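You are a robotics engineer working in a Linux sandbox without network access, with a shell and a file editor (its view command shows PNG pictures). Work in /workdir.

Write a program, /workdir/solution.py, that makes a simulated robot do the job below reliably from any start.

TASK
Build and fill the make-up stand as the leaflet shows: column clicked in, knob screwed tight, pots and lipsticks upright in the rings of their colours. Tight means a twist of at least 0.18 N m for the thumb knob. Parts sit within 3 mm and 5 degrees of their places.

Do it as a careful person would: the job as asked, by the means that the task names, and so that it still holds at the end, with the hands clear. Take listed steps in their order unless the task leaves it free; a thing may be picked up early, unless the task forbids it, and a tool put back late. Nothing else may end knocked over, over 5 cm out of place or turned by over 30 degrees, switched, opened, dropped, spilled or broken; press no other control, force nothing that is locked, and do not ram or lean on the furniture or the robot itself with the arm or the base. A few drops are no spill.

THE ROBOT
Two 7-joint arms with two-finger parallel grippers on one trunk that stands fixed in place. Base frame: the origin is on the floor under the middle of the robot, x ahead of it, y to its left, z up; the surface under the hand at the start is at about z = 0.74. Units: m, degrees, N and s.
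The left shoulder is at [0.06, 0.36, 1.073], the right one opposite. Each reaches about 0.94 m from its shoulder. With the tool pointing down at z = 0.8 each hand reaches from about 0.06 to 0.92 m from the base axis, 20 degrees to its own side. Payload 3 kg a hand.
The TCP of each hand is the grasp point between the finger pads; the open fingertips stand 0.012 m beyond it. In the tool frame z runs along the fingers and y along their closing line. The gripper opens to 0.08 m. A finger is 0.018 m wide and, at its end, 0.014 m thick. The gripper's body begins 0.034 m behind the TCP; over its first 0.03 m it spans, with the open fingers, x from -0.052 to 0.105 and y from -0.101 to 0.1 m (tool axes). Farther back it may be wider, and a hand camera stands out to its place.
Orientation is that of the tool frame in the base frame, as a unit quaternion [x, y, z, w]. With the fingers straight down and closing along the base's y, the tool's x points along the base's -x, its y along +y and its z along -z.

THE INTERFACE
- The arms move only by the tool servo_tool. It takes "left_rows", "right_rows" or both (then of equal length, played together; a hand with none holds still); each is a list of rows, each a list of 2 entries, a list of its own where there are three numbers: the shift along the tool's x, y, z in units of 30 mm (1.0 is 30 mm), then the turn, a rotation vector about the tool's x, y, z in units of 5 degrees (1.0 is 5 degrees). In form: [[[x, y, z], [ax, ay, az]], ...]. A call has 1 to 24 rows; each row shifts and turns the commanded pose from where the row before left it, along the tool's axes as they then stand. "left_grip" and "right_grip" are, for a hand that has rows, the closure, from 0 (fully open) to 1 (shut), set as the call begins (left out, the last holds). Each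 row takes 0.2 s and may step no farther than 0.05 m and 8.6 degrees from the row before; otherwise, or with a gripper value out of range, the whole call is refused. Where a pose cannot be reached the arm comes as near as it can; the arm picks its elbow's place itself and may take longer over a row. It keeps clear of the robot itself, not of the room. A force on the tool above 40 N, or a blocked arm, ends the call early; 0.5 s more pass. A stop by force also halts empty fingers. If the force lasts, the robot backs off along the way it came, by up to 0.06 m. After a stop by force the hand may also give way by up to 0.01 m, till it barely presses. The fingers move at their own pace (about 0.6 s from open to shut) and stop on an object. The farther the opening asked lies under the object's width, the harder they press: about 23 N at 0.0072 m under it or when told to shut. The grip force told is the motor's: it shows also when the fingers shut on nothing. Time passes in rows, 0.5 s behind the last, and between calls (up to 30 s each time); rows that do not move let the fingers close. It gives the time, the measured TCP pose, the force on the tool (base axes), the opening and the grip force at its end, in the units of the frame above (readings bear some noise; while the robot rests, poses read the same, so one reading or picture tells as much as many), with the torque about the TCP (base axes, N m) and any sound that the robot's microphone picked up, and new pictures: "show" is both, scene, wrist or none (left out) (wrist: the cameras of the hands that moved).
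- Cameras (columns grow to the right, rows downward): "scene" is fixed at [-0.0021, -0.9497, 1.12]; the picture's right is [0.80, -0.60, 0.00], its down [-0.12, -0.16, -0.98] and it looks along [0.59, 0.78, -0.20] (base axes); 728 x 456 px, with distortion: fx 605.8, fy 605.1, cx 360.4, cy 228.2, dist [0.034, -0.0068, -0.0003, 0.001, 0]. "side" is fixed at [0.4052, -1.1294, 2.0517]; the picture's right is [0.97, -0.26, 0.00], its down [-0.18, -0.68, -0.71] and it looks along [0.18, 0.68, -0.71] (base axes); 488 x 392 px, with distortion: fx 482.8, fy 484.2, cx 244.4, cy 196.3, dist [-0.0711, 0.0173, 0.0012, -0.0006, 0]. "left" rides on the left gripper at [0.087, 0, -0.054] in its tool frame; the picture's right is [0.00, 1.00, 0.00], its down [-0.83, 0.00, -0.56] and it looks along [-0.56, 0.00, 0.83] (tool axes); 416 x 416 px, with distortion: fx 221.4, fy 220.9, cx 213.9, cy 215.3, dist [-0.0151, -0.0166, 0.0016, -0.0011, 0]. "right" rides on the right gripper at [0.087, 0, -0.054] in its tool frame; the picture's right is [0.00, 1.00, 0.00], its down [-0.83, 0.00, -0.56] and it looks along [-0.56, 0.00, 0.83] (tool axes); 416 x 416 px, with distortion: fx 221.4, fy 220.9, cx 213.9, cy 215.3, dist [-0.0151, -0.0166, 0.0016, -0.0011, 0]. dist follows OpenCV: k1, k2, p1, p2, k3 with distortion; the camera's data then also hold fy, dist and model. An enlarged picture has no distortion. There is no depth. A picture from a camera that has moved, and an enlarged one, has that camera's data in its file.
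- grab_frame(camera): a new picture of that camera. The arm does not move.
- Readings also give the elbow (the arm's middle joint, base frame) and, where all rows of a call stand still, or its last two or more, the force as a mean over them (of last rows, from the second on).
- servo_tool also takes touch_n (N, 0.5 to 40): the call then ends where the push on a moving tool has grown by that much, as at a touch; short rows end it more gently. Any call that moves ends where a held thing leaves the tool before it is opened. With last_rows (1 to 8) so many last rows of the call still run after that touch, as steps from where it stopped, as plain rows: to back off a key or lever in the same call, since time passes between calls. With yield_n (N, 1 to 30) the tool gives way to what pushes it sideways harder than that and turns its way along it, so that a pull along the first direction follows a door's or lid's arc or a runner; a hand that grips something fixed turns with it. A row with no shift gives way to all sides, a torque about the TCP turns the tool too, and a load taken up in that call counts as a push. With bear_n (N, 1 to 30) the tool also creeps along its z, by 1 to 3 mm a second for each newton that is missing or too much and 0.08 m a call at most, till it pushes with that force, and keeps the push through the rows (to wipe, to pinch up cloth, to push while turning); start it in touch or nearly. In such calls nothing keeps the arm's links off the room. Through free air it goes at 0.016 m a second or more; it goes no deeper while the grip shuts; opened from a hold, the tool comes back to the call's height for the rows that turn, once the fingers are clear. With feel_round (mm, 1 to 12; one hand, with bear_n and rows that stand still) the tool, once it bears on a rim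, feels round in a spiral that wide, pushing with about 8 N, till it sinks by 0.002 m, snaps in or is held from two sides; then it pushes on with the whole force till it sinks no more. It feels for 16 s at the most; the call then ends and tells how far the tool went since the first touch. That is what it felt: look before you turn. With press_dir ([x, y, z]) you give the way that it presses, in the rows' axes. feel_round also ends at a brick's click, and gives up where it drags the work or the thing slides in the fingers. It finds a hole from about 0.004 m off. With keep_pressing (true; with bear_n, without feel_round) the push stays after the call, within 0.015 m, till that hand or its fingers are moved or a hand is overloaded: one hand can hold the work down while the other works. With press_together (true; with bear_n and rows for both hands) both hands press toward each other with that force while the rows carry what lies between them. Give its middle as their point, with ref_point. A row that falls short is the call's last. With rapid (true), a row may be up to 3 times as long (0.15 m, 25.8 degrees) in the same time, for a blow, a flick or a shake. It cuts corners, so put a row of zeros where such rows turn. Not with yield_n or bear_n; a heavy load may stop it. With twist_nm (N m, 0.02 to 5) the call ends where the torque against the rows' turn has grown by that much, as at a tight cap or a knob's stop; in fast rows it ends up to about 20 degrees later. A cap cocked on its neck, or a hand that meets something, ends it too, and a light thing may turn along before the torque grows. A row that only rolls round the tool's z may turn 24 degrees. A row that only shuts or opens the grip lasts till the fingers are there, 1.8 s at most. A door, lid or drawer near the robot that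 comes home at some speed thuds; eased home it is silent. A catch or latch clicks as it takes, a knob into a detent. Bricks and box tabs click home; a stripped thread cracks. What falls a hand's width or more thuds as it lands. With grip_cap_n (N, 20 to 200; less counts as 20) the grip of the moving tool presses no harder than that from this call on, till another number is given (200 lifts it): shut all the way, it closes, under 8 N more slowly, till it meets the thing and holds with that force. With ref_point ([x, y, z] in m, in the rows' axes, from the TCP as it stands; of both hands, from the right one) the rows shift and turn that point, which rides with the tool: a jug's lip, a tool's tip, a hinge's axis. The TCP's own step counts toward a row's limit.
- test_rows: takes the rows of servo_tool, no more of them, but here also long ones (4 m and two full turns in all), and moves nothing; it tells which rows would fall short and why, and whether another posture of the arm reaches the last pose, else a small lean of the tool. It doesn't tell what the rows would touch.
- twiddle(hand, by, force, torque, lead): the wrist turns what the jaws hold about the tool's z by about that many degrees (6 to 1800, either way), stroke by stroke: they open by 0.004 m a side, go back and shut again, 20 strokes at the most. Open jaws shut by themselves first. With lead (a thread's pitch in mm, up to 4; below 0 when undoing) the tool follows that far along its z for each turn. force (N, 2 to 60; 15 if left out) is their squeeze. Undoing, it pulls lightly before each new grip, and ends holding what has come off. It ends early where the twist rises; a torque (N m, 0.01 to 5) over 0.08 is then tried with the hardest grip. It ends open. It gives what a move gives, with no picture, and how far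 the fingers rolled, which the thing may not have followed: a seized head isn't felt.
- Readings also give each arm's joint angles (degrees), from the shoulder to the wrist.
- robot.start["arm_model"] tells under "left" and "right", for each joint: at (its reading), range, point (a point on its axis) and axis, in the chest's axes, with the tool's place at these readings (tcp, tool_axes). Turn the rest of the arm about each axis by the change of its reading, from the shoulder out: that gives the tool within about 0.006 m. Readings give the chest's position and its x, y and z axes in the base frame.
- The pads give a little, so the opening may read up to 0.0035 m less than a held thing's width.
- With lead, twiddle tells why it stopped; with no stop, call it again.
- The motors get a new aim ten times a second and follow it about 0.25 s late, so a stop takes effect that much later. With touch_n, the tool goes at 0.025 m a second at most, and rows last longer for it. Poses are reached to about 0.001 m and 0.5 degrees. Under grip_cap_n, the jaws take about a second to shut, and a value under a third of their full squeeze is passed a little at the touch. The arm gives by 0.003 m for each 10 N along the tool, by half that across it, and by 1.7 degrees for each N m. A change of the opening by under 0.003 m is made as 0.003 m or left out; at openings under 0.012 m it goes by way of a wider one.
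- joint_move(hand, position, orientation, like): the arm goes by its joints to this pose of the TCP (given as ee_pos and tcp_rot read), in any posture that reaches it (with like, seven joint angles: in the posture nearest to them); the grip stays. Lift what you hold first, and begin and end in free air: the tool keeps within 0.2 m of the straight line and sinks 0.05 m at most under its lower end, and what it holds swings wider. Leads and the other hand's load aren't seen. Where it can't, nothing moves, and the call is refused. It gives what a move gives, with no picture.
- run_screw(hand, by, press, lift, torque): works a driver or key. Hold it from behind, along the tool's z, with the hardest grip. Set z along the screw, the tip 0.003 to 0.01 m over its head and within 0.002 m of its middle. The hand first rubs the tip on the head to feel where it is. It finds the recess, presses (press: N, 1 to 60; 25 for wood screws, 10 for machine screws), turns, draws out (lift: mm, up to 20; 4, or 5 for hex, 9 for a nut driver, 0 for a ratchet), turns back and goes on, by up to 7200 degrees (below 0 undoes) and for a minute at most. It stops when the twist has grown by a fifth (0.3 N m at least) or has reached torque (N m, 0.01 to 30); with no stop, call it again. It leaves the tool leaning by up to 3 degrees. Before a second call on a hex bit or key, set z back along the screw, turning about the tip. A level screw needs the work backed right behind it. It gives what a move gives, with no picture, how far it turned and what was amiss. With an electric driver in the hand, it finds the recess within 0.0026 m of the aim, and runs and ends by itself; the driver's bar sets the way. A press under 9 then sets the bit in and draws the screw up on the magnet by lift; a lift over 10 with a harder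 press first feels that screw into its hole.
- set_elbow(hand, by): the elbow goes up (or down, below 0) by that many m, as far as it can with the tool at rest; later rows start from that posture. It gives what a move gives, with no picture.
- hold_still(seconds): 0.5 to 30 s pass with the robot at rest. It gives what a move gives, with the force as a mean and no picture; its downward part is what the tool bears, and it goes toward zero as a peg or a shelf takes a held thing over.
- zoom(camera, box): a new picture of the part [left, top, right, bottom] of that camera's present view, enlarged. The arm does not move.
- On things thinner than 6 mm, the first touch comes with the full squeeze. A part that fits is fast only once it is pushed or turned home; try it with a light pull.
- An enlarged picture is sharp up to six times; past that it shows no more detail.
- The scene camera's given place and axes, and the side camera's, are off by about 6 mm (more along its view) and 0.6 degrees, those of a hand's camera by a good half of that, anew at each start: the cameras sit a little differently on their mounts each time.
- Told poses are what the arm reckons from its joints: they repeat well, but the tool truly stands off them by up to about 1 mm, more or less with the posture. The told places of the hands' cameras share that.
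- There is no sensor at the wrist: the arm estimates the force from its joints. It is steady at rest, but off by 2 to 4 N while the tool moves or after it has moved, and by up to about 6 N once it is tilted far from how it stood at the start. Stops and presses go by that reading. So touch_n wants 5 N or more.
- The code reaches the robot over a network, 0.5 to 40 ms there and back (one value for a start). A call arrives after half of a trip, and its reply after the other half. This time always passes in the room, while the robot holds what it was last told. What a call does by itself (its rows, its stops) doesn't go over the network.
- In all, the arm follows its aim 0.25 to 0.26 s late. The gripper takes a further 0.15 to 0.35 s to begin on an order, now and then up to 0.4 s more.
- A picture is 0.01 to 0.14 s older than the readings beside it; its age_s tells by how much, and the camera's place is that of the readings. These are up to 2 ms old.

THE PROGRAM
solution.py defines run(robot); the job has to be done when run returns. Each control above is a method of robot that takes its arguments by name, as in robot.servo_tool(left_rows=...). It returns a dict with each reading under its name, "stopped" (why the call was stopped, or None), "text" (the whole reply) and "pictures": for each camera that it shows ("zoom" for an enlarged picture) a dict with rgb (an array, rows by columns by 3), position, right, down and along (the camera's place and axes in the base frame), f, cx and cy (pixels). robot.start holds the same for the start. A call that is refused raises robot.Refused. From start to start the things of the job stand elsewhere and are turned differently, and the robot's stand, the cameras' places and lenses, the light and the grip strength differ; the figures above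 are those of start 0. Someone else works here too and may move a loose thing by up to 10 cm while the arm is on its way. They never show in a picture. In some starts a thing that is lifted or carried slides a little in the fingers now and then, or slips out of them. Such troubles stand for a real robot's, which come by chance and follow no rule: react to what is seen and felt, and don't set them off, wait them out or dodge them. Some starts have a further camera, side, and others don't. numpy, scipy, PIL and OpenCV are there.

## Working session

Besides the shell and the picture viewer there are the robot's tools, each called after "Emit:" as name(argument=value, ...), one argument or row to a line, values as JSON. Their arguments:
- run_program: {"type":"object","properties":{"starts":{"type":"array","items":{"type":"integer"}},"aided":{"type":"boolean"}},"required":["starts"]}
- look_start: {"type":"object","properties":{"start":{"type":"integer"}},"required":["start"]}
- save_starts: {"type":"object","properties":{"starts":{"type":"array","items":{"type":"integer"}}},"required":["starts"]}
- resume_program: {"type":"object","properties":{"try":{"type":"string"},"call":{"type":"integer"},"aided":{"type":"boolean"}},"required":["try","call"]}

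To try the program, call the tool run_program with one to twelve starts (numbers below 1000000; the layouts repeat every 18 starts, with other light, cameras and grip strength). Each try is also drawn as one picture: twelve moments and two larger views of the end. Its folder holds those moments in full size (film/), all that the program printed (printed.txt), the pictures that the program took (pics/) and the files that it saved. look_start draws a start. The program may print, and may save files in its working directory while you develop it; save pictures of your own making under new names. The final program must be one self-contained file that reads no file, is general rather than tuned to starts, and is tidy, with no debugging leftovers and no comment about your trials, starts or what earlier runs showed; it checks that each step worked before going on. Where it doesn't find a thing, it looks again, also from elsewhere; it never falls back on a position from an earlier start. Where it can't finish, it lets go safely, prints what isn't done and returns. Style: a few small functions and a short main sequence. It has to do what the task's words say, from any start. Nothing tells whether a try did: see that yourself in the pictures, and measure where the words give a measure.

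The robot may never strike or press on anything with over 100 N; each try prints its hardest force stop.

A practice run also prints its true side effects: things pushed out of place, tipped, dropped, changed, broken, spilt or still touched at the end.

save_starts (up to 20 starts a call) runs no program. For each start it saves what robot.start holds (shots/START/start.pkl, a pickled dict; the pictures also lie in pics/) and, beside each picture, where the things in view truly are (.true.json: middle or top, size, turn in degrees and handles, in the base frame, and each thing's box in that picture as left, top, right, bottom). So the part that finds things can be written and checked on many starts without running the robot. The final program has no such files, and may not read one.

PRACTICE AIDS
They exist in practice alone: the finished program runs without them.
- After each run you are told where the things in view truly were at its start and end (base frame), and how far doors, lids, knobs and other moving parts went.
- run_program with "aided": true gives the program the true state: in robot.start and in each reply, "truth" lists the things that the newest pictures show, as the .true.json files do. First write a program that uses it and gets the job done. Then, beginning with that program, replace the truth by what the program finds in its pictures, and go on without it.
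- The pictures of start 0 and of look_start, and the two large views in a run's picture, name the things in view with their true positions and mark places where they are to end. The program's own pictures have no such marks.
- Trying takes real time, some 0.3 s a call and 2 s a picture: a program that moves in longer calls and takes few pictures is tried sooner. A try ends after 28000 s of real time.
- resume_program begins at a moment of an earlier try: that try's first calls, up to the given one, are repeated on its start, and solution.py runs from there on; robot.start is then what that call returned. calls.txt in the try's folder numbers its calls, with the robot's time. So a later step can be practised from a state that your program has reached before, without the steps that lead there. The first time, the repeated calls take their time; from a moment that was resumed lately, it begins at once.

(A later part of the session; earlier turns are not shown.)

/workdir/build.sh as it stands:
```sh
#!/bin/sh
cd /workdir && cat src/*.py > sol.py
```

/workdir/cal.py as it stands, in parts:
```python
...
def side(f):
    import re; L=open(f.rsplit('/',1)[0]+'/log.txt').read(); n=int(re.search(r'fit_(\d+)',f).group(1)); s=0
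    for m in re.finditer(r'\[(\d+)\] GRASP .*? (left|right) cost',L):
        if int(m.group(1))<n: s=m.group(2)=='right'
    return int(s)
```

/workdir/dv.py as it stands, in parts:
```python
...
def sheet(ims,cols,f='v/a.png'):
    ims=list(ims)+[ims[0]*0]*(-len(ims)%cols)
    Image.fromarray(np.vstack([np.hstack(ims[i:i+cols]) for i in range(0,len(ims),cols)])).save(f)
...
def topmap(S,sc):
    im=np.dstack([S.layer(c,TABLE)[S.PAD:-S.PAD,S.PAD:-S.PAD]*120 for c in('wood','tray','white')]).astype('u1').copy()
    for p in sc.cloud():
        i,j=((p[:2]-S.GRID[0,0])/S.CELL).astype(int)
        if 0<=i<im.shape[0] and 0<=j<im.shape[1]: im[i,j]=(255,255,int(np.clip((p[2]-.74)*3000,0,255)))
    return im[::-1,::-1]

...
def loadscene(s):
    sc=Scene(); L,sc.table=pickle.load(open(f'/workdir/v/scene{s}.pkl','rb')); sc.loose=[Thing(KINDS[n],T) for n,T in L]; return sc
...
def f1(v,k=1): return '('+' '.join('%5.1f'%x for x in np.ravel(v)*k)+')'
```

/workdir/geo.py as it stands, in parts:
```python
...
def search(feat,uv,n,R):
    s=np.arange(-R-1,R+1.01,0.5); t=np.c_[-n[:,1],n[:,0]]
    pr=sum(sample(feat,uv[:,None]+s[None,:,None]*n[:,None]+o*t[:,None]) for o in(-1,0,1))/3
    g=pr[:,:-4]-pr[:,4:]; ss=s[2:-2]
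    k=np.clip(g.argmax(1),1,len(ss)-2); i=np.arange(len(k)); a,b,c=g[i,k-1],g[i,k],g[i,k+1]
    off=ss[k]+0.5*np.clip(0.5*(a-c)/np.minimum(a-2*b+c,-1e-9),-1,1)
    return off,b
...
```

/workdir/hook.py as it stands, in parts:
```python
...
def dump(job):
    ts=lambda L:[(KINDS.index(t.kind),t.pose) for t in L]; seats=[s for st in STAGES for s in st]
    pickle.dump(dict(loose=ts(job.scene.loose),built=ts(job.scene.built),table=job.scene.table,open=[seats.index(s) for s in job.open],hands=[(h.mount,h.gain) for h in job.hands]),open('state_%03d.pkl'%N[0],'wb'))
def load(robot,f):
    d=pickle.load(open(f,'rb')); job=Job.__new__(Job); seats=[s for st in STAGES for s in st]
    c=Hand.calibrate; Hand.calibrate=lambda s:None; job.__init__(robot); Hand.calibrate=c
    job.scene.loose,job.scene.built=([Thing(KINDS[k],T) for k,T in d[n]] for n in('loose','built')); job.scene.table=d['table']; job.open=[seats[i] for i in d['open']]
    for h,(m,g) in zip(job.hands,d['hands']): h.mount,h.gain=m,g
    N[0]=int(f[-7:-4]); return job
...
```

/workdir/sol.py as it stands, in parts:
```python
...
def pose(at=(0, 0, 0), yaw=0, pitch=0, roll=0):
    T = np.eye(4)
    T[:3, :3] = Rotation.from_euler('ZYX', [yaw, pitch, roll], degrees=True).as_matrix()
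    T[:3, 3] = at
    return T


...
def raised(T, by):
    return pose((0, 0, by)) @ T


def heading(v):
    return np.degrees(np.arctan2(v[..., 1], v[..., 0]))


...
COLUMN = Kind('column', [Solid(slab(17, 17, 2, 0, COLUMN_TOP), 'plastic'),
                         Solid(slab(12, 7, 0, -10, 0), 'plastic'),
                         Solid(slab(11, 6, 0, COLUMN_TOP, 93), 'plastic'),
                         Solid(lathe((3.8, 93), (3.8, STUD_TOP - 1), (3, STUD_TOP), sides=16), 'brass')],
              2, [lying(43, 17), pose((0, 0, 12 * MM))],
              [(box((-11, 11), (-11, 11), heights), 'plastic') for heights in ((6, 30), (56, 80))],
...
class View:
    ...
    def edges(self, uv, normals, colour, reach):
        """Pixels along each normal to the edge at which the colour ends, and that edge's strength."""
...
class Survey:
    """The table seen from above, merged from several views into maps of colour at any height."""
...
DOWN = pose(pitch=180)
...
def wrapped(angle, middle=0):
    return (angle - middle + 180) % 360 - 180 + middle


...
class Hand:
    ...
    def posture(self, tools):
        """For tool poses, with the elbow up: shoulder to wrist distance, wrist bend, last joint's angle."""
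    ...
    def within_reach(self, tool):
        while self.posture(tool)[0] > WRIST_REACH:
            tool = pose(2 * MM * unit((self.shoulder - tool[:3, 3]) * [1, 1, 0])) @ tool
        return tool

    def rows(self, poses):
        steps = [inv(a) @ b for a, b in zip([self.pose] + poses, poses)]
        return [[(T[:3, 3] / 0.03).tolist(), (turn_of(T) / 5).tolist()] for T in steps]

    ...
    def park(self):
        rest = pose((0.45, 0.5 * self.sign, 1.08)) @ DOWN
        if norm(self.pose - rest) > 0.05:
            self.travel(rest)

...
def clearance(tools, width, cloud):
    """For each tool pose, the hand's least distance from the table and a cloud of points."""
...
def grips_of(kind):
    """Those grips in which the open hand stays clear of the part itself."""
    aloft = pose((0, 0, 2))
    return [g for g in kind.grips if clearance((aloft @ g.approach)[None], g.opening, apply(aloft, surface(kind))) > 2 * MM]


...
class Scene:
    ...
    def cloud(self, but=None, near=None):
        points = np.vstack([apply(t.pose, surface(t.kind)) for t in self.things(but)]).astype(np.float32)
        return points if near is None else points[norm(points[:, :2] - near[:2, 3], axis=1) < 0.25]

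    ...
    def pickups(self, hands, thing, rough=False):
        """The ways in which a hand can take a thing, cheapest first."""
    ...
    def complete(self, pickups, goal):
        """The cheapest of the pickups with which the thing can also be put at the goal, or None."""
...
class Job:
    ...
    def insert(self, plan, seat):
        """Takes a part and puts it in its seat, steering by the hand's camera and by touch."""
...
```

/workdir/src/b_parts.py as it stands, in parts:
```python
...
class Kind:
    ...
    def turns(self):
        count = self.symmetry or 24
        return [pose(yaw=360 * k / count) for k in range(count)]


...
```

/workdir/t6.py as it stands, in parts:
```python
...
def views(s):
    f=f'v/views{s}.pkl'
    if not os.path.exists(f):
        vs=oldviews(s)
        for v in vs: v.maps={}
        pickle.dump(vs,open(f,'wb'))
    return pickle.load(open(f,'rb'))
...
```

```bash
cd /workdir && cat hook.py full.py dv.py t9.py t6.py all4.sh; ls; ls runs
```

```text
# dev instrumentation: logs calls and fits to log.txt, overlays to fit_NNN.png, state to state_NNN.pkl
import sys,pickle,traceback,time,re,numpy as np,cv2
import sol
from sol import *
from dv import overlay,KINDS
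from PIL import Image
LOG=open('log.txt','w',buffering=1); N=[0]; JOB=[None]
def log(*a): print('[%d]'%N[0],*a,file=LOG)
def f1(v,k=1): return '('+' '.join('%.1f'%x for x in np.ravel(v)*k)+')'
class Spy:
    def __init__(s,r): s.r=r; s.start=r.start; s.Refused=r.Refused
    def __getattr__(s,n):
        def call(**k):
            N[0]+=1; rep=getattr(s.r,n)(**k)
            if n in('zoom','grab_frame','test_rows'): return rep
            h=k.get('hand') or ('left' if 'left_rows' in k else 'right')
            o={a:b for a,b in k.items() if 'rows' not in a}
            extra=[l for l in rep['text'].split('\n') if not re.match(r'(left|right)[_ ]|time|chest',l) and l.strip()]
            txt=' '.join(l for l in extra if not l.startswith('stopped')); st=rep['stopped'] or ''; touch='changed by as much' in st
            st='touch' if touch else re.sub(r'stopped in row \d+ \(\w+ hand\): |; the commanded.*','',st)
            if n!='servo_tool' or (st and not touch) or txt or set(o)-{'touch_n',h+'_grip'}: log('  ',n[:5],h[0],' '.join('%s=%s'%(a[:5],b) for a,b in o.items() if a not in('hand','press_dir')),f1(rep[h+'_ee_pos'],1000),'F',f1(rep[h+'_force']),'w%.1f'%(1000*rep[h+'_grip_width']),st[:200],txt[:500])
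            return rep
        return call
_fit=sol.fit
def fitlog(group,views,*a,**k):
    if len(a)>4: k['frame']=a[4]; a=a[:4]
    b=group[0].pose.copy(); m=_fit(group,views,*a,**k)
    if len(views)==1 and group[0].kind.name!='pads' and not('frame' in k and a[3]>.01 and m<LAST[0]+.04):
        F=k.get('frame'); F=pose(b[:3,3]) if F is None else F; D=inv(F)@group[0].pose@inv(b)@F
        log('held' if 'frame' in k else 'fit',group[0].kind.name.split()[-1],'m%.2f'%m,f1(D[:3,3],1000),f1(turn_of(D)) if 'frame' in k else 'yaw %.1f at %s'%(turn_of(D)[2],f1(group[0].pose[:3,3],1000)))
        Image.fromarray(overlay(views[0],group,1,[o for o in (a[2] if len(a)>2 else []) if o not in group])).save('fit_%03d_%s.jpg'%(N[0],group[0].kind.name.split()[-1]),quality=88)
        v=views[0]; pickle.dump(dict(rgb=(v.rgb*200).clip(0,255).astype('u1'),camera=v.camera,f=v.f,middle=v.middle,before=b,after=[(KINDS.index(t.kind),t.pose) for t in group],others=[(KINDS.index(t.kind),t.pose) for t in (a[2] if len(a)>2 else []) if t not in group],tool=v.screens[0].pose,width=[h.width for h in JOB[0].hands]),open('fit_%03d_%s.pkl'%(N[0],group[0].kind.name.split()[-1]),'wb'))
    LAST[0]=m
    return m
LAST=[0]
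sol.fit=fitlog
def dump(job):
    ts=lambda L:[(KINDS.index(t.kind),t.pose) for t in L]; seats=[s for st in STAGES for s in st]
    pickle.dump(dict(loose=ts(job.scene.loose),built=ts(job.scene.built),table=job.scene.table,open=[seats.index(s) for s in job.open],hands=[(h.mount,h.gain) for h in job.hands]),open('state_%03d.pkl'%N[0],'wb'))
def load(robot,f):
    d=pickle.load(open(f,'rb')); job=Job.__new__(Job); seats=[s for st in STAGES for s in st]
    c=Hand.calibrate; Hand.calibrate=lambda s:None; job.__init__(robot); Hand.calibrate=c
    job.scene.loose,job.scene.built=([Thing(KINDS[k],T) for k,T in d[n]] for n in('loose','built')); job.scene.table=d['table']; job.open=[seats[i] for i in d['open']]
    for h,(m,g) in zip(job.hands,d['hands']): h.mount,h.gain=m,g
    N[0]=int(f[-7:-4]); return job
def wrap(cls,name,before=None,after=None):
    f=getattr(cls,name)
    def g(s,*a,**k):
        if before: before(s,*a,**k)
        r=f(s,*a,**k)
        if after: after(s,r,*a,**k)
        return r
    setattr(cls,name,g)
def pd(p):
    T=p.start@p.grip.approach
    return '%s %s cost %.1f tilt %.0f dir %.0f cam %.0f reach %.3f at %s'%(p.thing.kind.name,p.hand.side,p.cost,np.degrees(np.arccos(min(1,-T[2,2]))),heading(T[:3,2]),heading(T[:3,0]),p.hand.posture(T)[0],f1(T[:3,3],1000))
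wrap(Job,'__init__',lambda s,r:JOB.__setitem__(0,s))
wrap(Job,'grasp',lambda s,p,*a,**k:(log('GRASP',pd(p)),dump(s)))
wrap(Hand,'lower',None,lambda s,r,*a,**k:log('lower %.1f'%(1000*r),f1(s.pose[:2,3]-a[0][:2,3],1000),'Fz %.0f'%s.force[2]))
def keep(s,vs):
    V=[]
    for v in vs: w=View.__new__(View); w.__dict__.update(v.__dict__); w.maps={}; V.append(w)
    pickle.dump(V,open('views_%03d.pkl'%N[0],'wb'))
wrap(Survey,'__init__',keep)
wrap(Trouble,'__init__',lambda s,*a:log('TROUBLE',*a))
import sys; sys.path.insert(0,'/workdir')
import hook, sol
def run(robot):
    sol.run(hook.Spy(robot))
# dev helpers for sol.py
import numpy as np, cv2, pickle, truth, time
from PIL import Image
import sol
from sol import *
np.set_printoptions(suppress=True,linewidth=200,precision=2)
def overlay(v,things,sc=1,others=()):
    im=cv2.resize((v.rgb.clip(0,1)*255).astype('u1'),None,fx=sc,fy=sc,interpolation=cv2.INTER_CUBIC)
    for t in things:
        for s in t.kind.solids:
            if not s.colour: continue
            P,n=v.outline(t,s,list(things)+list(others))
            for u in (v.project(P)[0]+.5)*sc-.5: cv2.circle(im,tuple(np.round(u*16).astype(int).tolist()),8,(0,255,255),-1,cv2.LINE_AA,4)
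    return im
def sheet(ims,cols,f='v/a.png'):
    ims=list(ims)+[ims[0]*0]*(-len(ims)%cols)
    Image.fromarray(np.vstack([np.hstack(ims[i:i+cols]) for i in range(0,len(ims),cols)])).save(f)
def told(p):
    T=np.eye(4); u,_,vt=np.linalg.svd(np.array([p['right'],p['down'],p['along']]).T); T[:3,:3]=u@vt; T[:3,3]=p['position']; return T
def T_true(s): return list({(t['name'],tuple(np.round(t['centre'],3))):t for t in truth.things(s)}.values())
class FakeRobot:
    start=pickle.load(open('/workdir/shots/0/start.pkl','rb'))
COUNTS=[(TRAYS[0],1),(TRAYS[1],1),(LEAFLET,1),(BASE,1),(DECK,1),(COLUMN,1),(KNOB,1),(DIVIDER,4)]+[(k,2) for k in [*POTS.values(),*STICKS.values()]]
def detect(vs):
    S=Survey(vs); sc=Scene()
    sc.log=[]
    for k,n in COUNTS: sc.find(S,k,n); sc.log.append((k.name[:3],sc.dbg[n-1:n+1]))
    sc.table=S.table; return S,sc
def errs(sc,s):
    TT=T_true(s%18); out=[]
    for t in sc.loose:
        c=[np.array(x['centre'])-t.corners().min(0)/2-t.corners().max(0)/2 for x in TT if t.kind.name not in ('tray','leaflet') and all(w in x['name'] for w in t.kind.name.split())]
        if c: out.append(min(c,key=norm)*-1000)
    return np.array(out)
def topmap(S,sc):
    im=np.dstack([S.layer(c,TABLE)[S.PAD:-S.PAD,S.PAD:-S.PAD]*120 for c in('wood','tray','white')]).astype('u1').copy()
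    for p in sc.cloud():
        i,j=((p[:2]-S.GRID[0,0])/S.CELL).astype(int)
        if 0<=i<im.shape[0] and 0<=j<im.shape[1]: im[i,j]=(255,255,int(np.clip((p[2]-.74)*3000,0,255)))
    return im[::-1,::-1]

def oldviews(s):
    from ortho import logof
    vs=[]
    for h in('left','right'):
        L=[p for p in logof(s) if p['hand']==h]; H=Hand(FakeRobot,h); q=[p for p in L if p['tag']=='finger']; H.width=q[0]['w']; q=iter(q)
        H.zoom=lambda points=None: next(q); H.calibrate()
        for k,p in enumerate([p for p in L if p['tag']=='survey'][:2][::-1]):
            H.pose=pose(p['p']); H.pose[:3,:3]=p['R']; H.zoom=lambda points=None:p
            if k==0: H.gain=H.look().balance()
            vs.append(H.look())
    return vs
KINDS=[k for k,n in COUNTS]
def save(sc,f): pickle.dump(([(KINDS.index(t.kind),t.pose) for t in sc.loose],sc.table),open(f,'wb'))
def loadscene(s):
    sc=Scene(); L,sc.table=pickle.load(open(f'/workdir/v/scene{s}.pkl','rb')); sc.loose=[Thing(KINDS[n],T) for n,T in L]; return sc
def loadfit(f,side=0):
    d=pickle.load(open(f,'rb')); H=Hand(FakeRobot,'left'); H.pose=d['tool']; H.width=d['width'][side] if len(d['width'])>1 else d['width'][0]
    H.zoom=lambda p=None:dict(rgb=d['rgb'],f=d['f'],cx=d['middle'][0],cy=d['middle'][1]); v=H.look()
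    v.rgb=d['rgb'].astype('f4')/200; v.hsv=cv2.split(cv2.cvtColor(v.rgb,cv2.COLOR_RGB2HSV)); v.camera=d['camera']
    return v,[Thing(KINDS[k],T) for k,T in d['after']],[Thing(KINDS[k],T) for k,T in d['others']],d
def f1(v,k=1): return '('+' '.join('%5.1f'%x for x in np.ravel(v)*k)+')'
from t6 import *
H=[Hand(FakeRobot,'left'),Hand(FakeRobot,'right')]
def desc(p):
    if not p: return '-'
    T=p.start@p.grip.approach
    return '%s%.1f/t%.0f'%(p.hand.side[0],p.cost,np.degrees(np.arccos(min(1,-T[2,2]))))
for s in map(int,sys.argv[1:]):
    t0=time.time(); sc=loadscene(s); out=[]
    base=[t for t in sc.loose if t.kind is BASE][0]; sc.loose.remove(base); sc.built=[base]
    spots=Survey.GRID[sc.room(base)>.1075]; far=np.max([norm(spots-h.shoulder[:2],axis=1) for h in H],axis=0); yaw=heading(base.pose[:3,0])
    base.pose=pose((*spots[far.argmin()],.758),yaw+np.clip(yaw%90,25,65)-yaw%90)
    for st in STAGES:
        o=[]; seats=list(st)
        while seats:
            L=[(p,seat) for t in sc.loose if any(t.kind is q.kind for q in seats) for P in [sc.pickups(H,t)] for seat in seats if seat.kind is t.kind for p in [sc.complete(P,sc.place(seat))] if p]
            if L: p,seat=min(L,key=lambda x:x[0].cost); t=p.thing; o.append(desc(p))
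            else:
                seat=seats[0]; t=[t for t in sc.loose if t.kind is seat.kind][0]; p=sc.staging(H,t,sc.place(seat)); o.append('R'+desc(p)+(f1(p.goal[:2,3],100) if p else f1(t.pose[:2,3],1000)))
            seats.remove(seat); sc.loose.remove(t); t.pose=base.pose@seat.pose; sc.built.append(t)
        out.append(' '.join(x for x in o if 'R' in x) or max(o,key=lambda x:float(x[1:].split('/')[0])))
    print(s,'%.0fs'%(time.time()-t0),f1(base.pose[:2,3],100),' | '.join(out))
from dv import *
import sys,os
def views(s):
    f=f'v/views{s}.pkl'
    if not os.path.exists(f):
        vs=oldviews(s)
        for v in vs: v.maps={}
        pickle.dump(vs,open(f,'wb'))
    return pickle.load(open(f,'rb'))
if __name__=='__main__':
  for s in map(int,sys.argv[1:]):
    t0=time.time(); S=Survey(views(s)); TT=[t for t in T_true(s) if 'divider' in t['name']]
    poses=[pose((0,0,TRAY),yaw) for yaw in np.arange(0,180,10)]
    sc=np.array([S.score(DIVIDER,T) for T in poses]); best=sc.max(0); out=[]
    for k in range(40):
        i,j=np.unravel_index(best.argmax(),best.shape); T=pose((*S.GRID[i,j],0))@poses[sc[:,i,j].argmax()]; q=best[i,j]
        best[norm(S.GRID-S.GRID[i,j],axis=-1)<0.012]=-1
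        th=Thing(DIVIDER,T); m=fit(th,S.views,(4,4,2),(0,0,6))
        d=[norm(th.pose[:2,3]-t['centre'][:2]) for t in TT]; ok=min(d)<.005
        out.append((k,q,m,int(np.argmin(d)) if ok else -1))
    tr={}
    for k,q,m,i in out:
        if i>=0 and i not in tr: tr[i]='%d:%.2f/%.2f'%(k,q,m)
    g=sorted([o for o in out if o[3]<0],key=lambda o:-o[2])[:3]
    print(s,'%.0fs'%(time.time()-t0),len(TT),list(tr.values()),'ghost',['%d:%.2f/%.2f'%o[:3] for o in g])
export OMP_NUM_THREADS=1; python3 $1 0 1 2 3 4 5 6 7 8 > v/o1.txt 2>&1 & python3 $1 9 10 11 12 13 14 15 16 17 > v/o2.txt 2>&1; wait; cat v/o1.txt v/o2.txt
__pycache__
all4.sh
build.sh
c1.py
c2.py
cal.py
devlib.py
dv.py
fc.npy
full.py
geo.py
hook.py
m1.npy
m1.py
m10.py
m2.py
m3.py
m4.py
m5.py
m6.py
m7.py
m8.py
m9.py
mont.py
mounts.pkl
ortho.py
pics
runs
shots
sol.py
solution.py
src
start0
t1.py
t10.py
t11.py
t12.py
t2.py
t3.py
t4.py
t5.py
t6.py
t7.py
t8.py
t9.py
truth.py
v
002_start8
003_start0
005_start0
006_start0
006_start1
006_start2
006_start3
006_start4
006_start5
006_start6
006_start7
006_start8
007_start10
007_start11
007_start12
007_start13
007_start14
007_start15
007_start16
007_start17
007_start9
008_start0
009_start0
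010_start21
011_start23
012_start23
013_start23
014_start23
015_start23
```

```bash
cd /workdir && ./build.sh && cat > t13.py <<'E'
from t6 import *
ims=[]
for s in map(int,sys.argv[1:]):
    sc=loadscene(s); S=Survey(views(s)); im=topmap(S,sc).copy()
    cv2.putText(im,str(s),(5,25),0,.8,(255,0,0),2); ims.append(im[:, 60:660])
sheet(ims,2)
E
python3 t13.py 1 3 8 9 12 16
```

```text
(no output)
```

View /workdir/v/a.png

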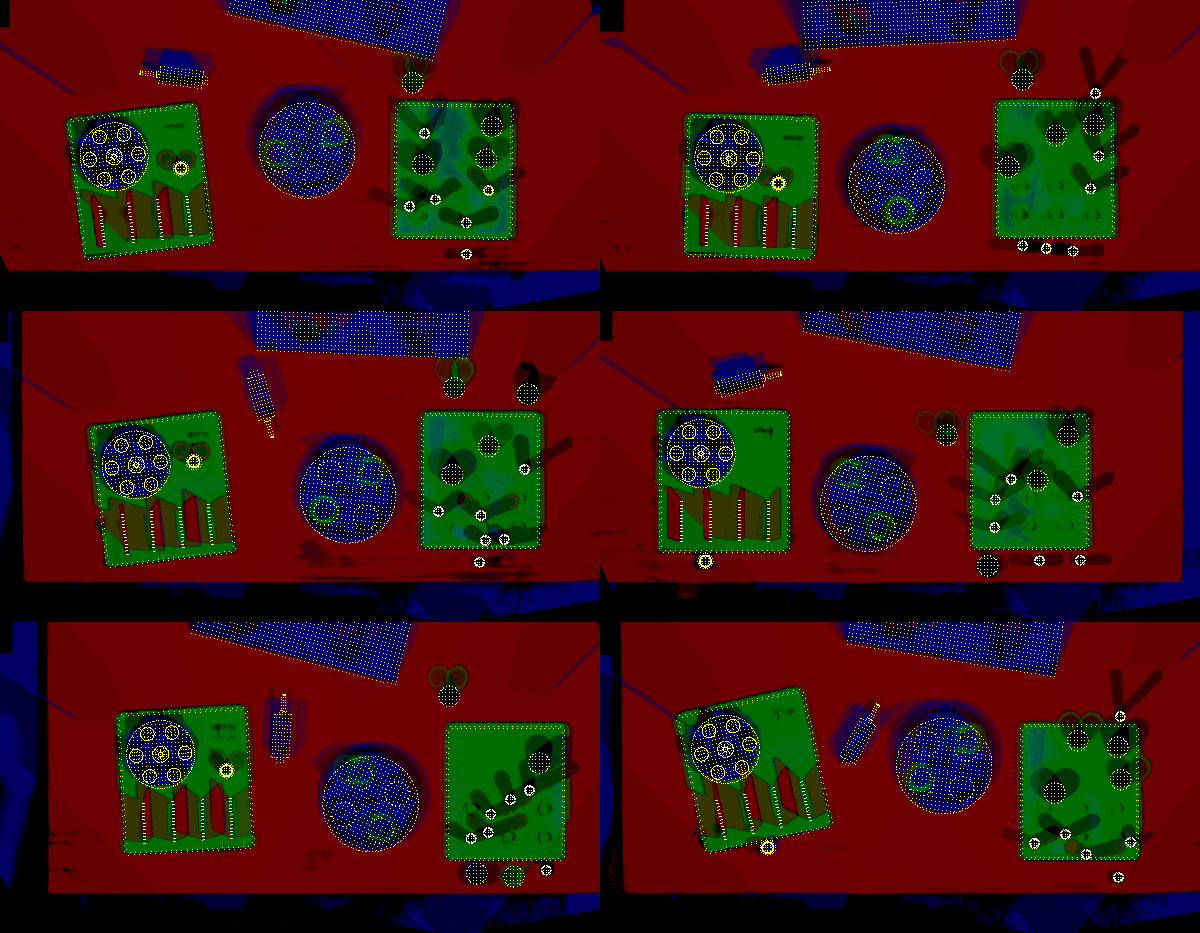

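```bash
cd /workdir && cat > t14.py <<'E'
from t6 import *
H=[Hand(FakeRobot,'left'),Hand(FakeRobot,'right')]
def prep(s):
    sc=loadscene(s)
    base=[t for t in sc.loose if t.kind is BASE][0]; sc.loose.remove(base); sc.built=[base]
    spots=Survey.GRID[sc.room(base)>.1075]; far=np.max([norm(spots-h.shoulder[:2],axis=1) for h in H],axis=0); yaw=heading(base.pose[:3,0])
    base.pose=pose((*spots[far.argmin()],.758),yaw+np.clip(yaw%90,25,65)-yaw%90)
    return sc
def pd(p):
    T=p.start@p.grip.approach; G=inv(p.thing.pose)@T
    return '%s c%.1f tilt %.0f dir %.0f reach %.3f z%.0f'%(p.hand.side[0],p.cost,np.degrees(np.arccos(min(1,-T[2,2]))),heading(T[:3,2]),p.hand.posture(T)[0],1000*G[2,3])
if __name__=='__main__':
  for s in map(int,sys.argv[1:]):
    sc=prep(s); col=[t for t in sc.loose if t.kind is COLUMN][0]
    P=sc.pickups(H,col,True); print(s,f1(sc.built[0].pose[:2,3],1000),'col',f1(col.pose[:3,3],1000),'axis %.0f'%heading(col.pose[:3,2]),len(P),[pd(p) for p in P[:4]])
    room=sc.room(col)[::12,::12]; spots=Survey.GRID[::12,::12][room>.083]; print(len(spots), sorted({(round(a,2)) for a,b in spots}))
    ok=[]
    for spot in spots:
        if np.min([norm(spot-h.shoulder[:2]) for h in H])>.85: continue
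        ys=[]
        for yaw in range(0,360,30):
            col.pose=pose((*spot,TABLE),yaw)@COLUMN.rests[0]
            p=sc.complete(sc.pickups(H,col),sc.built[0].pose)
            if p: ys.append('%d%s%.0f'%(yaw,p.hand.side[0],p.cost))
        if ys: ok.append((f1(spot,100),ys))
    for o in ok[:14]: print('  ',o[0],' '.join(o[1]))
    print(len(ok))
E
python3 t14.py 12 8
```

```text
12 (646.0   0.0) col (811.1 139.1 757.9) axis -3 116 ['l c1.4 tilt 20 dir -3 reach 0.687 z42', 'l c1.4 tilt 20 dir -3 reach 0.687 z42', 'l c1.5 tilt 20 dir -3 reach 0.683 z39', 'l c1.5 tilt 20 dir -3 reach 0.683 z39']
155 [np.float64(0.63), np.float64(0.65), np.float64(0.68), np.float64(0.7), np.float64(0.72), np.float64(0.75), np.float64(0.77), np.float64(0.8), np.float64(0.82), np.float64(0.84), np.float64(0.87), np.float64(0.89), np.float64(0.92), np.float64(0.94), np.float64(0.96), np.float64(0.99), np.float64(1.01), np.float64(1.04), np.float64(1.06)]
   ( 62.8 -58.0) 0r7 30r4 60r4 90r4 120r4 150r4 180r4 210r4 240r4 270r4 300r4 330r12
   ( 62.8 -55.6) 0r5 30r4 60r4 90r4 120r4 150r4 180r4 210r4 240r4 270r4 300r4 330r7
   ( 62.8 -53.2) 0r4 30r4 180r4 210r4 240r4 270r4 300r4 330r5
   ( 65.2 -58.0) 30r4 60r4 90r4 120r4 150r4 180r4 210r4 240r4 270r4 300r6
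   ( 65.2 -55.6) 30r4 60r4 90r4 120r4 150r4 180r4 210r4 240r4 270r4 300r4
   ( 65.2 -53.2) 30r4 60r4 150r7 180r4 210r4 240r4 270r4 300r4
   ( 67.6 -58.0) 30r7 60r4 90r4 120r4 180r4 210r4 240r4 270r4
   ( 67.6 -55.6) 30r6 60r4 90r4 120r4 150r4 180r4 210r4 240r4 270r4 300r10
   ( 67.6 -53.2) 30r5 60r4 120r4 180r4 210r4 240r4 270r4 300r6
   ( 70.0 -58.0) 60r4 90r4 120r4 180r4 210r4 240r4 270r4
   ( 70.0 -55.6) 60r4 90r4 120r4 180r4 210r4 240r4 270r4
   ( 70.0 -53.2) 60r4 90r4 120r4 150r4 180r4 210r4 240r4 270r4
   ( 72.4 -58.0) 60r4 90r4 120r4 180r4 210r4 240r4 270r5
   ( 72.4 -55.6) 60r4 90r4 120r4 180r4 210r4 240r4 270r4
49
8 (648.0   0.0) col (950.8 189.4 757.2) axis -165 30 ['l c3.4 tilt 25 dir 15 reach 0.695 z81', 'l c3.4 tilt 25 dir 15 reach 0.695 z81', 'l c3.7 tilt 40 dir 15 reach 0.691 z80', 'l c4.4 tilt 25 dir 15 reach 0.699 z78']
146 [np.float64(0.77), np.float64(0.8), np.float64(0.82), np.float64(0.84), np.float64(0.87), np.float64(0.89), np.float64(0.92), np.float64(0.94), np.float64(0.96), np.float64(0.99), np.float64(1.01), np.float64(1.04), np.float64(1.06)]
0
```

```bash
cd /workdir && cat > t15.py <<'E'
from t14 import *
for s in map(int,sys.argv[1:]):
    sc=prep(s); col=[t for t in sc.loose if t.kind is COLUMN][0]; B=sc.built[0].pose; out=[]
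    for h in H:
        for g in grips_of(COLUMN):
            if g.rough or g.cost: continue
            for T in COLUMN.turns():
                t=B@T@g.hold; r,b,q=h.posture(t); c=clearance(t[None],g.opening,sc.cloud(col,B))[0]
                out.append('%s d%.0f r%.0f b%.0f q%.0f c%.0f'%(h.side[0],heading(t[:3,2]),r*1000,b,q,c*1000)) if r<.73 else 0
    print(s,f1(B[:2,3],1000),' | '.join(out))
E
python3 t15.py 8 12 16 5 1 3 9
```

```text
8 (648.0   0.0) l d-25 r586 b9 q-191 c9 | l d65 r653 b77 q131 c9 | l d-115 r622 b65 q-130 c9 | r d-25 r572 b44 q129 c9 | r d155 r718 b106 q-136 c9 | r d65 r561 b27 q-137 c9
12 (646.0   0.0) l d65 r652 b77 q132 c9 | l d-115 r620 b65 q-130 c9 | l d-25 r584 b9 q-192 c9 | r d65 r560 b27 q-137 c9 | r d155 r716 b105 q-136 c9 | r d-25 r570 b44 q129 c9
16 (646.0   0.0) l d-25 r584 b9 q-192 c9 | l d65 r652 b77 q132 c9 | l d-115 r620 b65 q-130 c9 | r d-25 r570 b44 q129 c9 | r d155 r716 b105 q-136 c9 | r d65 r560 b27 q-137 c9
5 (646.0   0.0) l d-48 r574 b15 q-153 c9 | l d42 r599 b57 q129 c9 | l d-138 r676 b85 q-134 c9 | r d-48 r611 b62 q129 c9 | r d132 r662 b80 q-132 c9 | r d42 r581 b11 q-161 c9
1 (646.0  20.0) l d-26 r575 b9 q-188 c9 | l d64 r637 b74 q132 c9 | l d-116 r616 b66 q-131 c9 | r d-26 r582 b46 q128 c9 | r d154 r721 b108 q-132 c9 | r d64 r570 b25 q-137 c9
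3 (646.0  16.0) l d54 r616 b66 q131 c9 | l d-126 r641 b75 q-132 c9 | l d-36 r577 b9 q-170 c9 | r d54 r576 b18 q-146 c9 | r d144 r696 b92 q-133 c9 | r d-36 r596 b53 q128 c9
9 (646.0  66.0) l d65 r611 b70 q134 c9 | l d-115 r603 b67 q-134 c9 | l d-25 r555 b11 q-183 c9 | r d65 r593 b22 q-135 c9 | r d-25 r608 b48 q124 c9
```

```bash
cd /workdir && python3 -c "
import pickle,numpy as np
d=pickle.load(open('shots/0/start.pkl','rb'))['arm_model']
for s in('left',):
  m=d[s]; print(m.keys() if isinstance(m,dict) else type(m))
  for k,v in m.items():
    if isinstance(v,list) and isinstance(v[0],dict):
      for j in v: print(j)
    else: print(k,v)
"; grep -l test_rows *.py; cat runs/015_start23/log.txt | head -30
```

```text
dict_keys(['at', 'range', 'point', 'axis', 'slides', 'tcp', 'tool_axes'])
at [0.09, -0.66, -0.31, 131.77, -0.01, 48.94, -0.23]
range [[-164.0, 164.0], [-99.0, 99.0], [-164.0, 164.0], [6.0, 174.0], [-164.0, 164.0], [-33.0, 179.0], [-209.0, 119.0]]
point [[0.06, 0.36, 0.0], [0.06, 0.36, 0.0], [0.0563, 0.36, 0.316], [0.1388, 0.3603, 0.3169], [0.4824, 0.3616, 0.1266], [0.4824, 0.3616, 0.1266], [0.5703, 0.362, 0.0196]]
axis [[0.0, 0.0, -1.0], [0.0016, 1.0, 0.0], [0.0116, 0.0, -0.9999], [-0.0039, 1.0, -0.0001], [-0.7535, -0.0029, 0.6575], [-0.0037, 1.0, 0.0001], [0.0008, -0.0001, 1.0]]
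slides [False, False, False, False, False, False, False]
tcp [0.5702, 0.362, -0.0804]
tool_axes [[-1.0, 0.0003, 0.0008], [0.0003, 1.0, 0.0001], [-0.0008, 0.0001, -1.0]]
hook.py
[274] fit deck m0.66 (2.0 -1.9 0.4) yaw -3.6 at (647.7 -1.9 843.8)
[274] fit deck m0.62 (-0.0 -0.0 -0.1) yaw 0.0 at (647.7 -2.0 843.7)
[274] fit deck m0.57 (-0.1 -0.1 -0.2) yaw -0.0 at (647.6 -2.1 843.5)
[274] fit deck m0.57 (-0.0 0.0 0.0) yaw 0.0 at (647.6 -2.1 843.5)
[274] fit deck m0.58 (0.2 -0.0 0.0) yaw -0.3 at (647.7 -2.1 843.6)
[274] fit deck m0.58 (0.1 -0.1 -0.0) yaw 0.1 at (647.8 -2.2 843.6)
[274] fit deck m0.59 (0.1 -0.1 -0.1) yaw -0.0 at (647.9 -2.3 843.5)
[274] fit deck m0.58 (-0.1 -0.1 -0.0) yaw -0.1 at (647.9 -2.4 843.5)
[274] fit deck m0.55 (0.2 -0.1 0.1) yaw 0.0 at (648.0 -2.5 843.6)
[274] fit deck m0.54 (0.0 -0.1 0.1) yaw -0.0 at (648.0 -2.6 843.7)
[274] fit deck m0.50 (0.0 -0.1 -0.1) yaw -0.0 at (648.1 -2.7 843.6)
[274] fit deck m0.51 (-0.0 -0.0 0.0) yaw -0.1 at (648.0 -2.7 843.6)
```

```bash
cd /workdir && cat > solution.py <<'E'
import sys; sys.path.insert(0,'/workdir')
from sol import *
def run(robot):
    h=Hand(robot,'left'); g=COLUMN.grips[0]
    f=open('log.txt','w')
    for by in (0.0,0.08):
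      for d in range(-165,181,15):
        goal=pose((.648,by,.758),d)@g.hold
        r,b,q=h.posture(goal)
        if r>.74: continue
        bearing=heading(goal[:3,3]-h.shoulder)
        tw=wrapped(d-bearing,-45)
        res=[]
        for t in (tw,):
            high=raised(goal,.16); yaw1=bearing+t
            n=2+int(abs(yaw1)/80)
            across=[pose(h.pose[:3,3]*(1-s)+high[:3,3]*s,yaw1*s)@DOWN for s in np.linspace(0,1,n)[1:]]
            rep=robot.test_rows(left_rows=h.rows(across+[high,goal]))
            print(by,d,'rel %.0f r%.0f b%.0f q%.0f'%(tw,r*1000,b,q),rep['text'][:260].replace('\n',' '),file=f)
E
```

```text
(no output)
```

Emit:
run_program(
  starts=[23],
)

```text
start 23: the program ran to its end; ended at 0 s after 39 calls; force stops 0; side effects: none; picture: runs/016_start23/film.png
truly, at the start (base frame, m): stand base middle [0.71, 0.037, 0.759], turned -48.0 degrees; pink balm pot middle [0.816, -0.195, 0.765], turned -20.0 degrees; green balm pot middle [0.904, -0.259, 0.758], turned -1.0 degrees; pink balm pot middle [0.819, -0.342, 0.765], turned -146.0 degrees; green balm pot middle [0.578, -0.249, 0.758], turned 153.0 degrees; bamboo divider middle [0.662, 0.437, 0.782], turned 0.0 degrees; bamboo divider middle [0.662, 0.379, 0.782], turned 0.0 degrees; bamboo divider middle [0.662, 0.321, 0.782], turned 0.0 degrees; bamboo divider middle [0.662, 0.263, 0.782], turned 0.0 degrees; upper deck middle [0.798, 0.398, 0.762], turned -90.0 degrees; red-cased lipstick middle [0.645, -0.227, 0.783], turned -41.0 degrees; purple-cased lipstick middle [0.66, -0.297, 0.783], turned 10.0 degrees; orange-cased lipstick middle [0.815, -0.286, 0.783], turned -27.0 degrees; red-cased lipstick middle [0.765, -0.264, 0.783], turned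 145.0 degrees; purple-cased lipstick middle [0.627, -0.365, 0.783], turned 139.0 degrees; orange-cased lipstick middle [0.76, -0.306, 0.783], turned 69.0 degrees
truly, at the end (base frame, m): stand base middle [0.71, 0.037, 0.759], turned -48.0 degrees; pink balm pot middle [0.816, -0.195, 0.765], turned -20.0 degrees; green balm pot middle [0.904, -0.259, 0.758], turned -1.0 degrees; pink balm pot middle [0.819, -0.342, 0.765], turned -146.0 degrees; green balm pot middle [0.578, -0.249, 0.758], turned 153.0 degrees; bamboo divider middle [0.662, 0.437, 0.782], turned 0.0 degrees; bamboo divider middle [0.662, 0.379, 0.782], turned 0.0 degrees; bamboo divider middle [0.662, 0.321, 0.782], turned 0.0 degrees; bamboo divider middle [0.662, 0.263, 0.782], turned 0.0 degrees; upper deck middle [0.798, 0.398, 0.762], turned -90.0 degrees; red-cased lipstick middle [0.645, -0.227, 0.783], turned -41.0 degrees; purple-cased lipstick middle [0.66, -0.297, 0.783], turned 10.0 degrees; orange-cased lipstick middle [0.815, -0.286, 0.783], turned -27.0 degrees; red-cased lipstick middle [0.765, -0.264, 0.783], turned 145.0 degrees; purple-cased lipstick middle [0.627, -0.365, 0.783], turned 139.0 degrees; orange-cased lipstick middle [0.76, -0.306, 0.783], turned 69.0 degrees
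```

```bash
cd /workdir && cut -c1-250 runs/016_start23/log.txt | head -22
```

```text
0.0 -165 rel -134 r740 b114 q-141 left hand would fall short: row 4, 5 (row 4: the arm is stretched; short by 0.002 m and 10.0 degrees; no clear posture reaches the last pose from here; it does with the tool turned by [8.0, -29.0, 0.0] degrees about 
0.0 -150 rel -119 r707 b99 q-136 every row is in reach
0.0 -135 rel -104 r670 b83 q-133 every row is in reach
0.0 -120 rel -89 r634 b70 q-130 every row is in reach
0.0 -105 rel -74 r600 b57 q-129 every row is in reach
0.0 -90 rel -59 r574 b46 q-129 every row is in reach
0.0 -75 rel -44 r561 b34 q-132 every row is in reach
0.0 -60 rel -29 r564 b23 q-140 every row is in reach
0.0 -45 rel -14 r579 b13 q-157 every row is in reach
0.0 -30 rel 1 r588 b7 q-182 every row is in reach
0.0 -15 rel 16 r576 b15 q-207 every row is in reach
0.0 0 rel 31 r562 b25 q-222 every row is in reach
0.0 15 rel 46 r563 b36 q131 every row is in reach
0.0 30 rel 61 r579 b48 q129 every row is in reach
0.0 45 rel 76 r606 b60 q129 every row is in reach
0.0 60 rel 91 r641 b72 q131 left hand would fall short: row 2, 3 (row 2: the arm would meet the other arm; short by 0.0 m and 14.0 degrees; another posture of the arm reaches the last pose)
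0.0 75 rel 106 r678 b86 q133 left hand would fall short: row 2, 3 (row 2: the arm would meet the other arm; short by 0.0 m and 25.0 degrees; another posture of the arm reaches the last pose)
0.0 90 rel 121 r713 b103 q-224 left hand would fall short: row 3, 4 (row 3: the arm would meet the other arm; short by 0.0 m and 25.0 degrees; another posture of the arm reaches the last pose)
0.08 -165 rel -140 r715 b111 q-148 every row is in reach
0.08 -150 rel -125 r685 b96 q-143 every row is in reach
0.08 -135 rel -110 r650 b84 q-139 every row is in reach
0.08 -120 rel -95 r614 b72 q-135 every row is in reach
```

```bash
cd /workdir && cat > solution.py <<'E'
import sys,pickle; sys.path.insert(0,'/workdir')
from sol import *
def run(robot):
    H=[Hand(robot,'left'),Hand(robot,'right')]
    for h in H: h.park()
    rng=np.random.default_rng(1); out=[]
    while len(out)<1200:
        h=H[len(out)%2]
        p=np.array([rng.uniform(.56,1.0),h.sign*rng.uniform(-.12,.55),rng.uniform(.755,.9)])
        bearing=heading(p-h.shoulder); tw=rng.uniform(-195,105); tilt=rng.uniform(10,55); d=rng.uniform(-180,180)
        yaw=bearing+h.sign*tw
        R=pose(yaw=bearing+h.sign*d)@pose(pitch=-tilt)@pose(yaw=-bearing-h.sign*d)
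        goal=pose(p)@R@pose(yaw=yaw)@DOWN
        r,b,q=h.posture(goal)
        if not r<.735: continue
        high=raised(goal,1.0-p[2]); n=2+int(abs(yaw)/80)
        across=[h.within_reach(pose(h.pose[:3,3]*(1-s)+high[:3,3]*s,yaw*s)@DOWN) for s in np.linspace(0,1,n)[1:]]
        rep=robot.test_rows(**{h.side+'_rows':h.rows(across+[h.within_reach(high),goal])})
        out.append(dict(side=h.side,p=p,tw=tw,tilt=tilt,d=d,r=r,b=b,q=q,n=n+1,text=rep['text'],goal=goal))
        if len(out)%100==0: pickle.dump(out,open('reach.pkl','wb'))
E
```

```text
(no output)
```

Emit:
run_program(
  starts=[23],
)

```text
start 23: the program ran to its end; ended at 18 s after 1202 calls; force stops 0; side effects: none; picture: runs/017_start23/film.png
truly, at the start (base frame, m): stand base middle [0.71, 0.037, 0.759], turned -48.0 degrees; pink balm pot middle [0.816, -0.195, 0.765], turned -20.0 degrees; green balm pot middle [0.904, -0.259, 0.758], turned -1.0 degrees; pink balm pot middle [0.819, -0.342, 0.765], turned -146.0 degrees; green balm pot middle [0.578, -0.249, 0.758], turned 153.0 degrees; bamboo divider middle [0.662, 0.437, 0.782], turned 0.0 degrees; bamboo divider middle [0.662, 0.379, 0.782], turned 0.0 degrees; bamboo divider middle [0.662, 0.321, 0.782], turned 0.0 degrees; bamboo divider middle [0.662, 0.263, 0.782], turned 0.0 degrees; upper deck middle [0.798, 0.398, 0.762], turned -90.0 degrees; red-cased lipstick middle [0.645, -0.227, 0.783], turned -41.0 degrees; purple-cased lipstick middle [0.66, -0.297, 0.783], turned 10.0 degrees; orange-cased lipstick middle [0.815, -0.286, 0.783], turned -27.0 degrees; red-cased lipstick middle [0.765, -0.264, 0.783], turned 145.0 degrees; purple-cased lipstick middle [0.627, -0.365, 0.783], turned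 139.0 degrees; orange-cased lipstick middle [0.76, -0.306, 0.783], turned 69.0 degrees
truly, at the end (base frame, m): stand base middle [0.71, 0.037, 0.759], turned -48.0 degrees; pink balm pot middle [0.816, -0.195, 0.765], turned -20.0 degrees; green balm pot middle [0.904, -0.259, 0.758], turned -1.0 degrees; pink balm pot middle [0.819, -0.342, 0.765], turned -146.0 degrees; green balm pot middle [0.578, -0.249, 0.758], turned 153.0 degrees; bamboo divider middle [0.662, 0.437, 0.782], turned 0.0 degrees; bamboo divider middle [0.662, 0.379, 0.782], turned 0.0 degrees; bamboo divider middle [0.662, 0.321, 0.782], turned 0.0 degrees; bamboo divider middle [0.662, 0.263, 0.782], turned 0.0 degrees; upper deck middle [0.798, 0.398, 0.762], turned -90.0 degrees; red-cased lipstick middle [0.645, -0.227, 0.783], turned -41.0 degrees; purple-cased lipstick middle [0.66, -0.297, 0.783], turned 10.0 degrees; orange-cased lipstick middle [0.815, -0.286, 0.783], turned -27.0 degrees; red-cased lipstick middle [0.765, -0.264, 0.783], turned 145.0 degrees; purple-cased lipstick middle [0.627, -0.365, 0.783], turned 139.0 degrees; orange-cased lipstick middle [0.76, -0.306, 0.783], turned 69.0 degrees
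```

```bash
cd /workdir && cat > t16.py <<'E'
import pickle,re,numpy as np,collections
D=pickle.load(open('runs/017_start23/reach.pkl','rb'))
for d in D:
    d['ok']='every row' in d['text']
    m=re.search(r'row ([\d, ]+) \(row \d+: ([^;]*)',d['text']); d['why']='' if d['ok'] else m.group(2); d['rows']=[] if d['ok'] else [int(x) for x in m.group(1).split(',')]
    d['last']=d['n'] in d['rows']
print(collections.Counter((d['why'],d['last']) for d in D))
def tab(sel,key,edges):
    print(key,' '.join('%s:%d/%d'%(a,sum(not d['ok'] for d in L),len(L)) for a,b in zip(edges,edges[1:]) for L in [[d for d in sel if a<=d[key]<b]]))
tab(D,'r',[0,.5,.6,.65,.69,.70,.71,.7165,.72,.725,.74])
S=[d for d in D if d['r']<.7165]
tab(S,'tw',list(range(-195,106,30)));tab(S,'q',list(range(-225,136,20)));tab(S,'b',[0,10,20,30,50,70,90,110,130])
for d in [d for d in S if not d['ok']][:40]: print(d['side'][0],(d['p']*100).round(),*['%s%.0f'%(k,d[k]) for k in('tw','tilt','d','b','q')],'r%.3f'%d['r'],d['rows'],d['n'],d['why'][:28],re.search(r'short by ([^;]*)',d['text']).group(1).replace(' degrees','').replace(' m and',''))
E
python3 t16.py
```

```text
Counter({('', False): 1144, ('the arm is stretched', True): 56})
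r 0:0/123 0.5:0/418 0.6:0/246 0.65:0/194 0.69:0/48 0.7:0/43 0.71:0/35 0.7165:0/14 0.72:11/33 0.725:45/46
tw -195:0/105 -165:0/104 -135:0/109 -105:0/114 -75:0/112 -45:0/117 -15:0/110 15:0/126 45:0/86 75:0/124
q -225:0/42 -205:0/39 -185:0/67 -165:0/64 -145:0/58 -125:0/75 -105:0/61 -85:0/81 -65:0/68 -45:0/67 -25:0/86 -5:0/66 15:0/64 35:0/66 55:0/65 75:0/59 95:0/39 115:0/40
b 0:0/33 10:0/164 20:0/140 30:0/310 50:0/266 70:0/135 90:0/56 110:0/3
```

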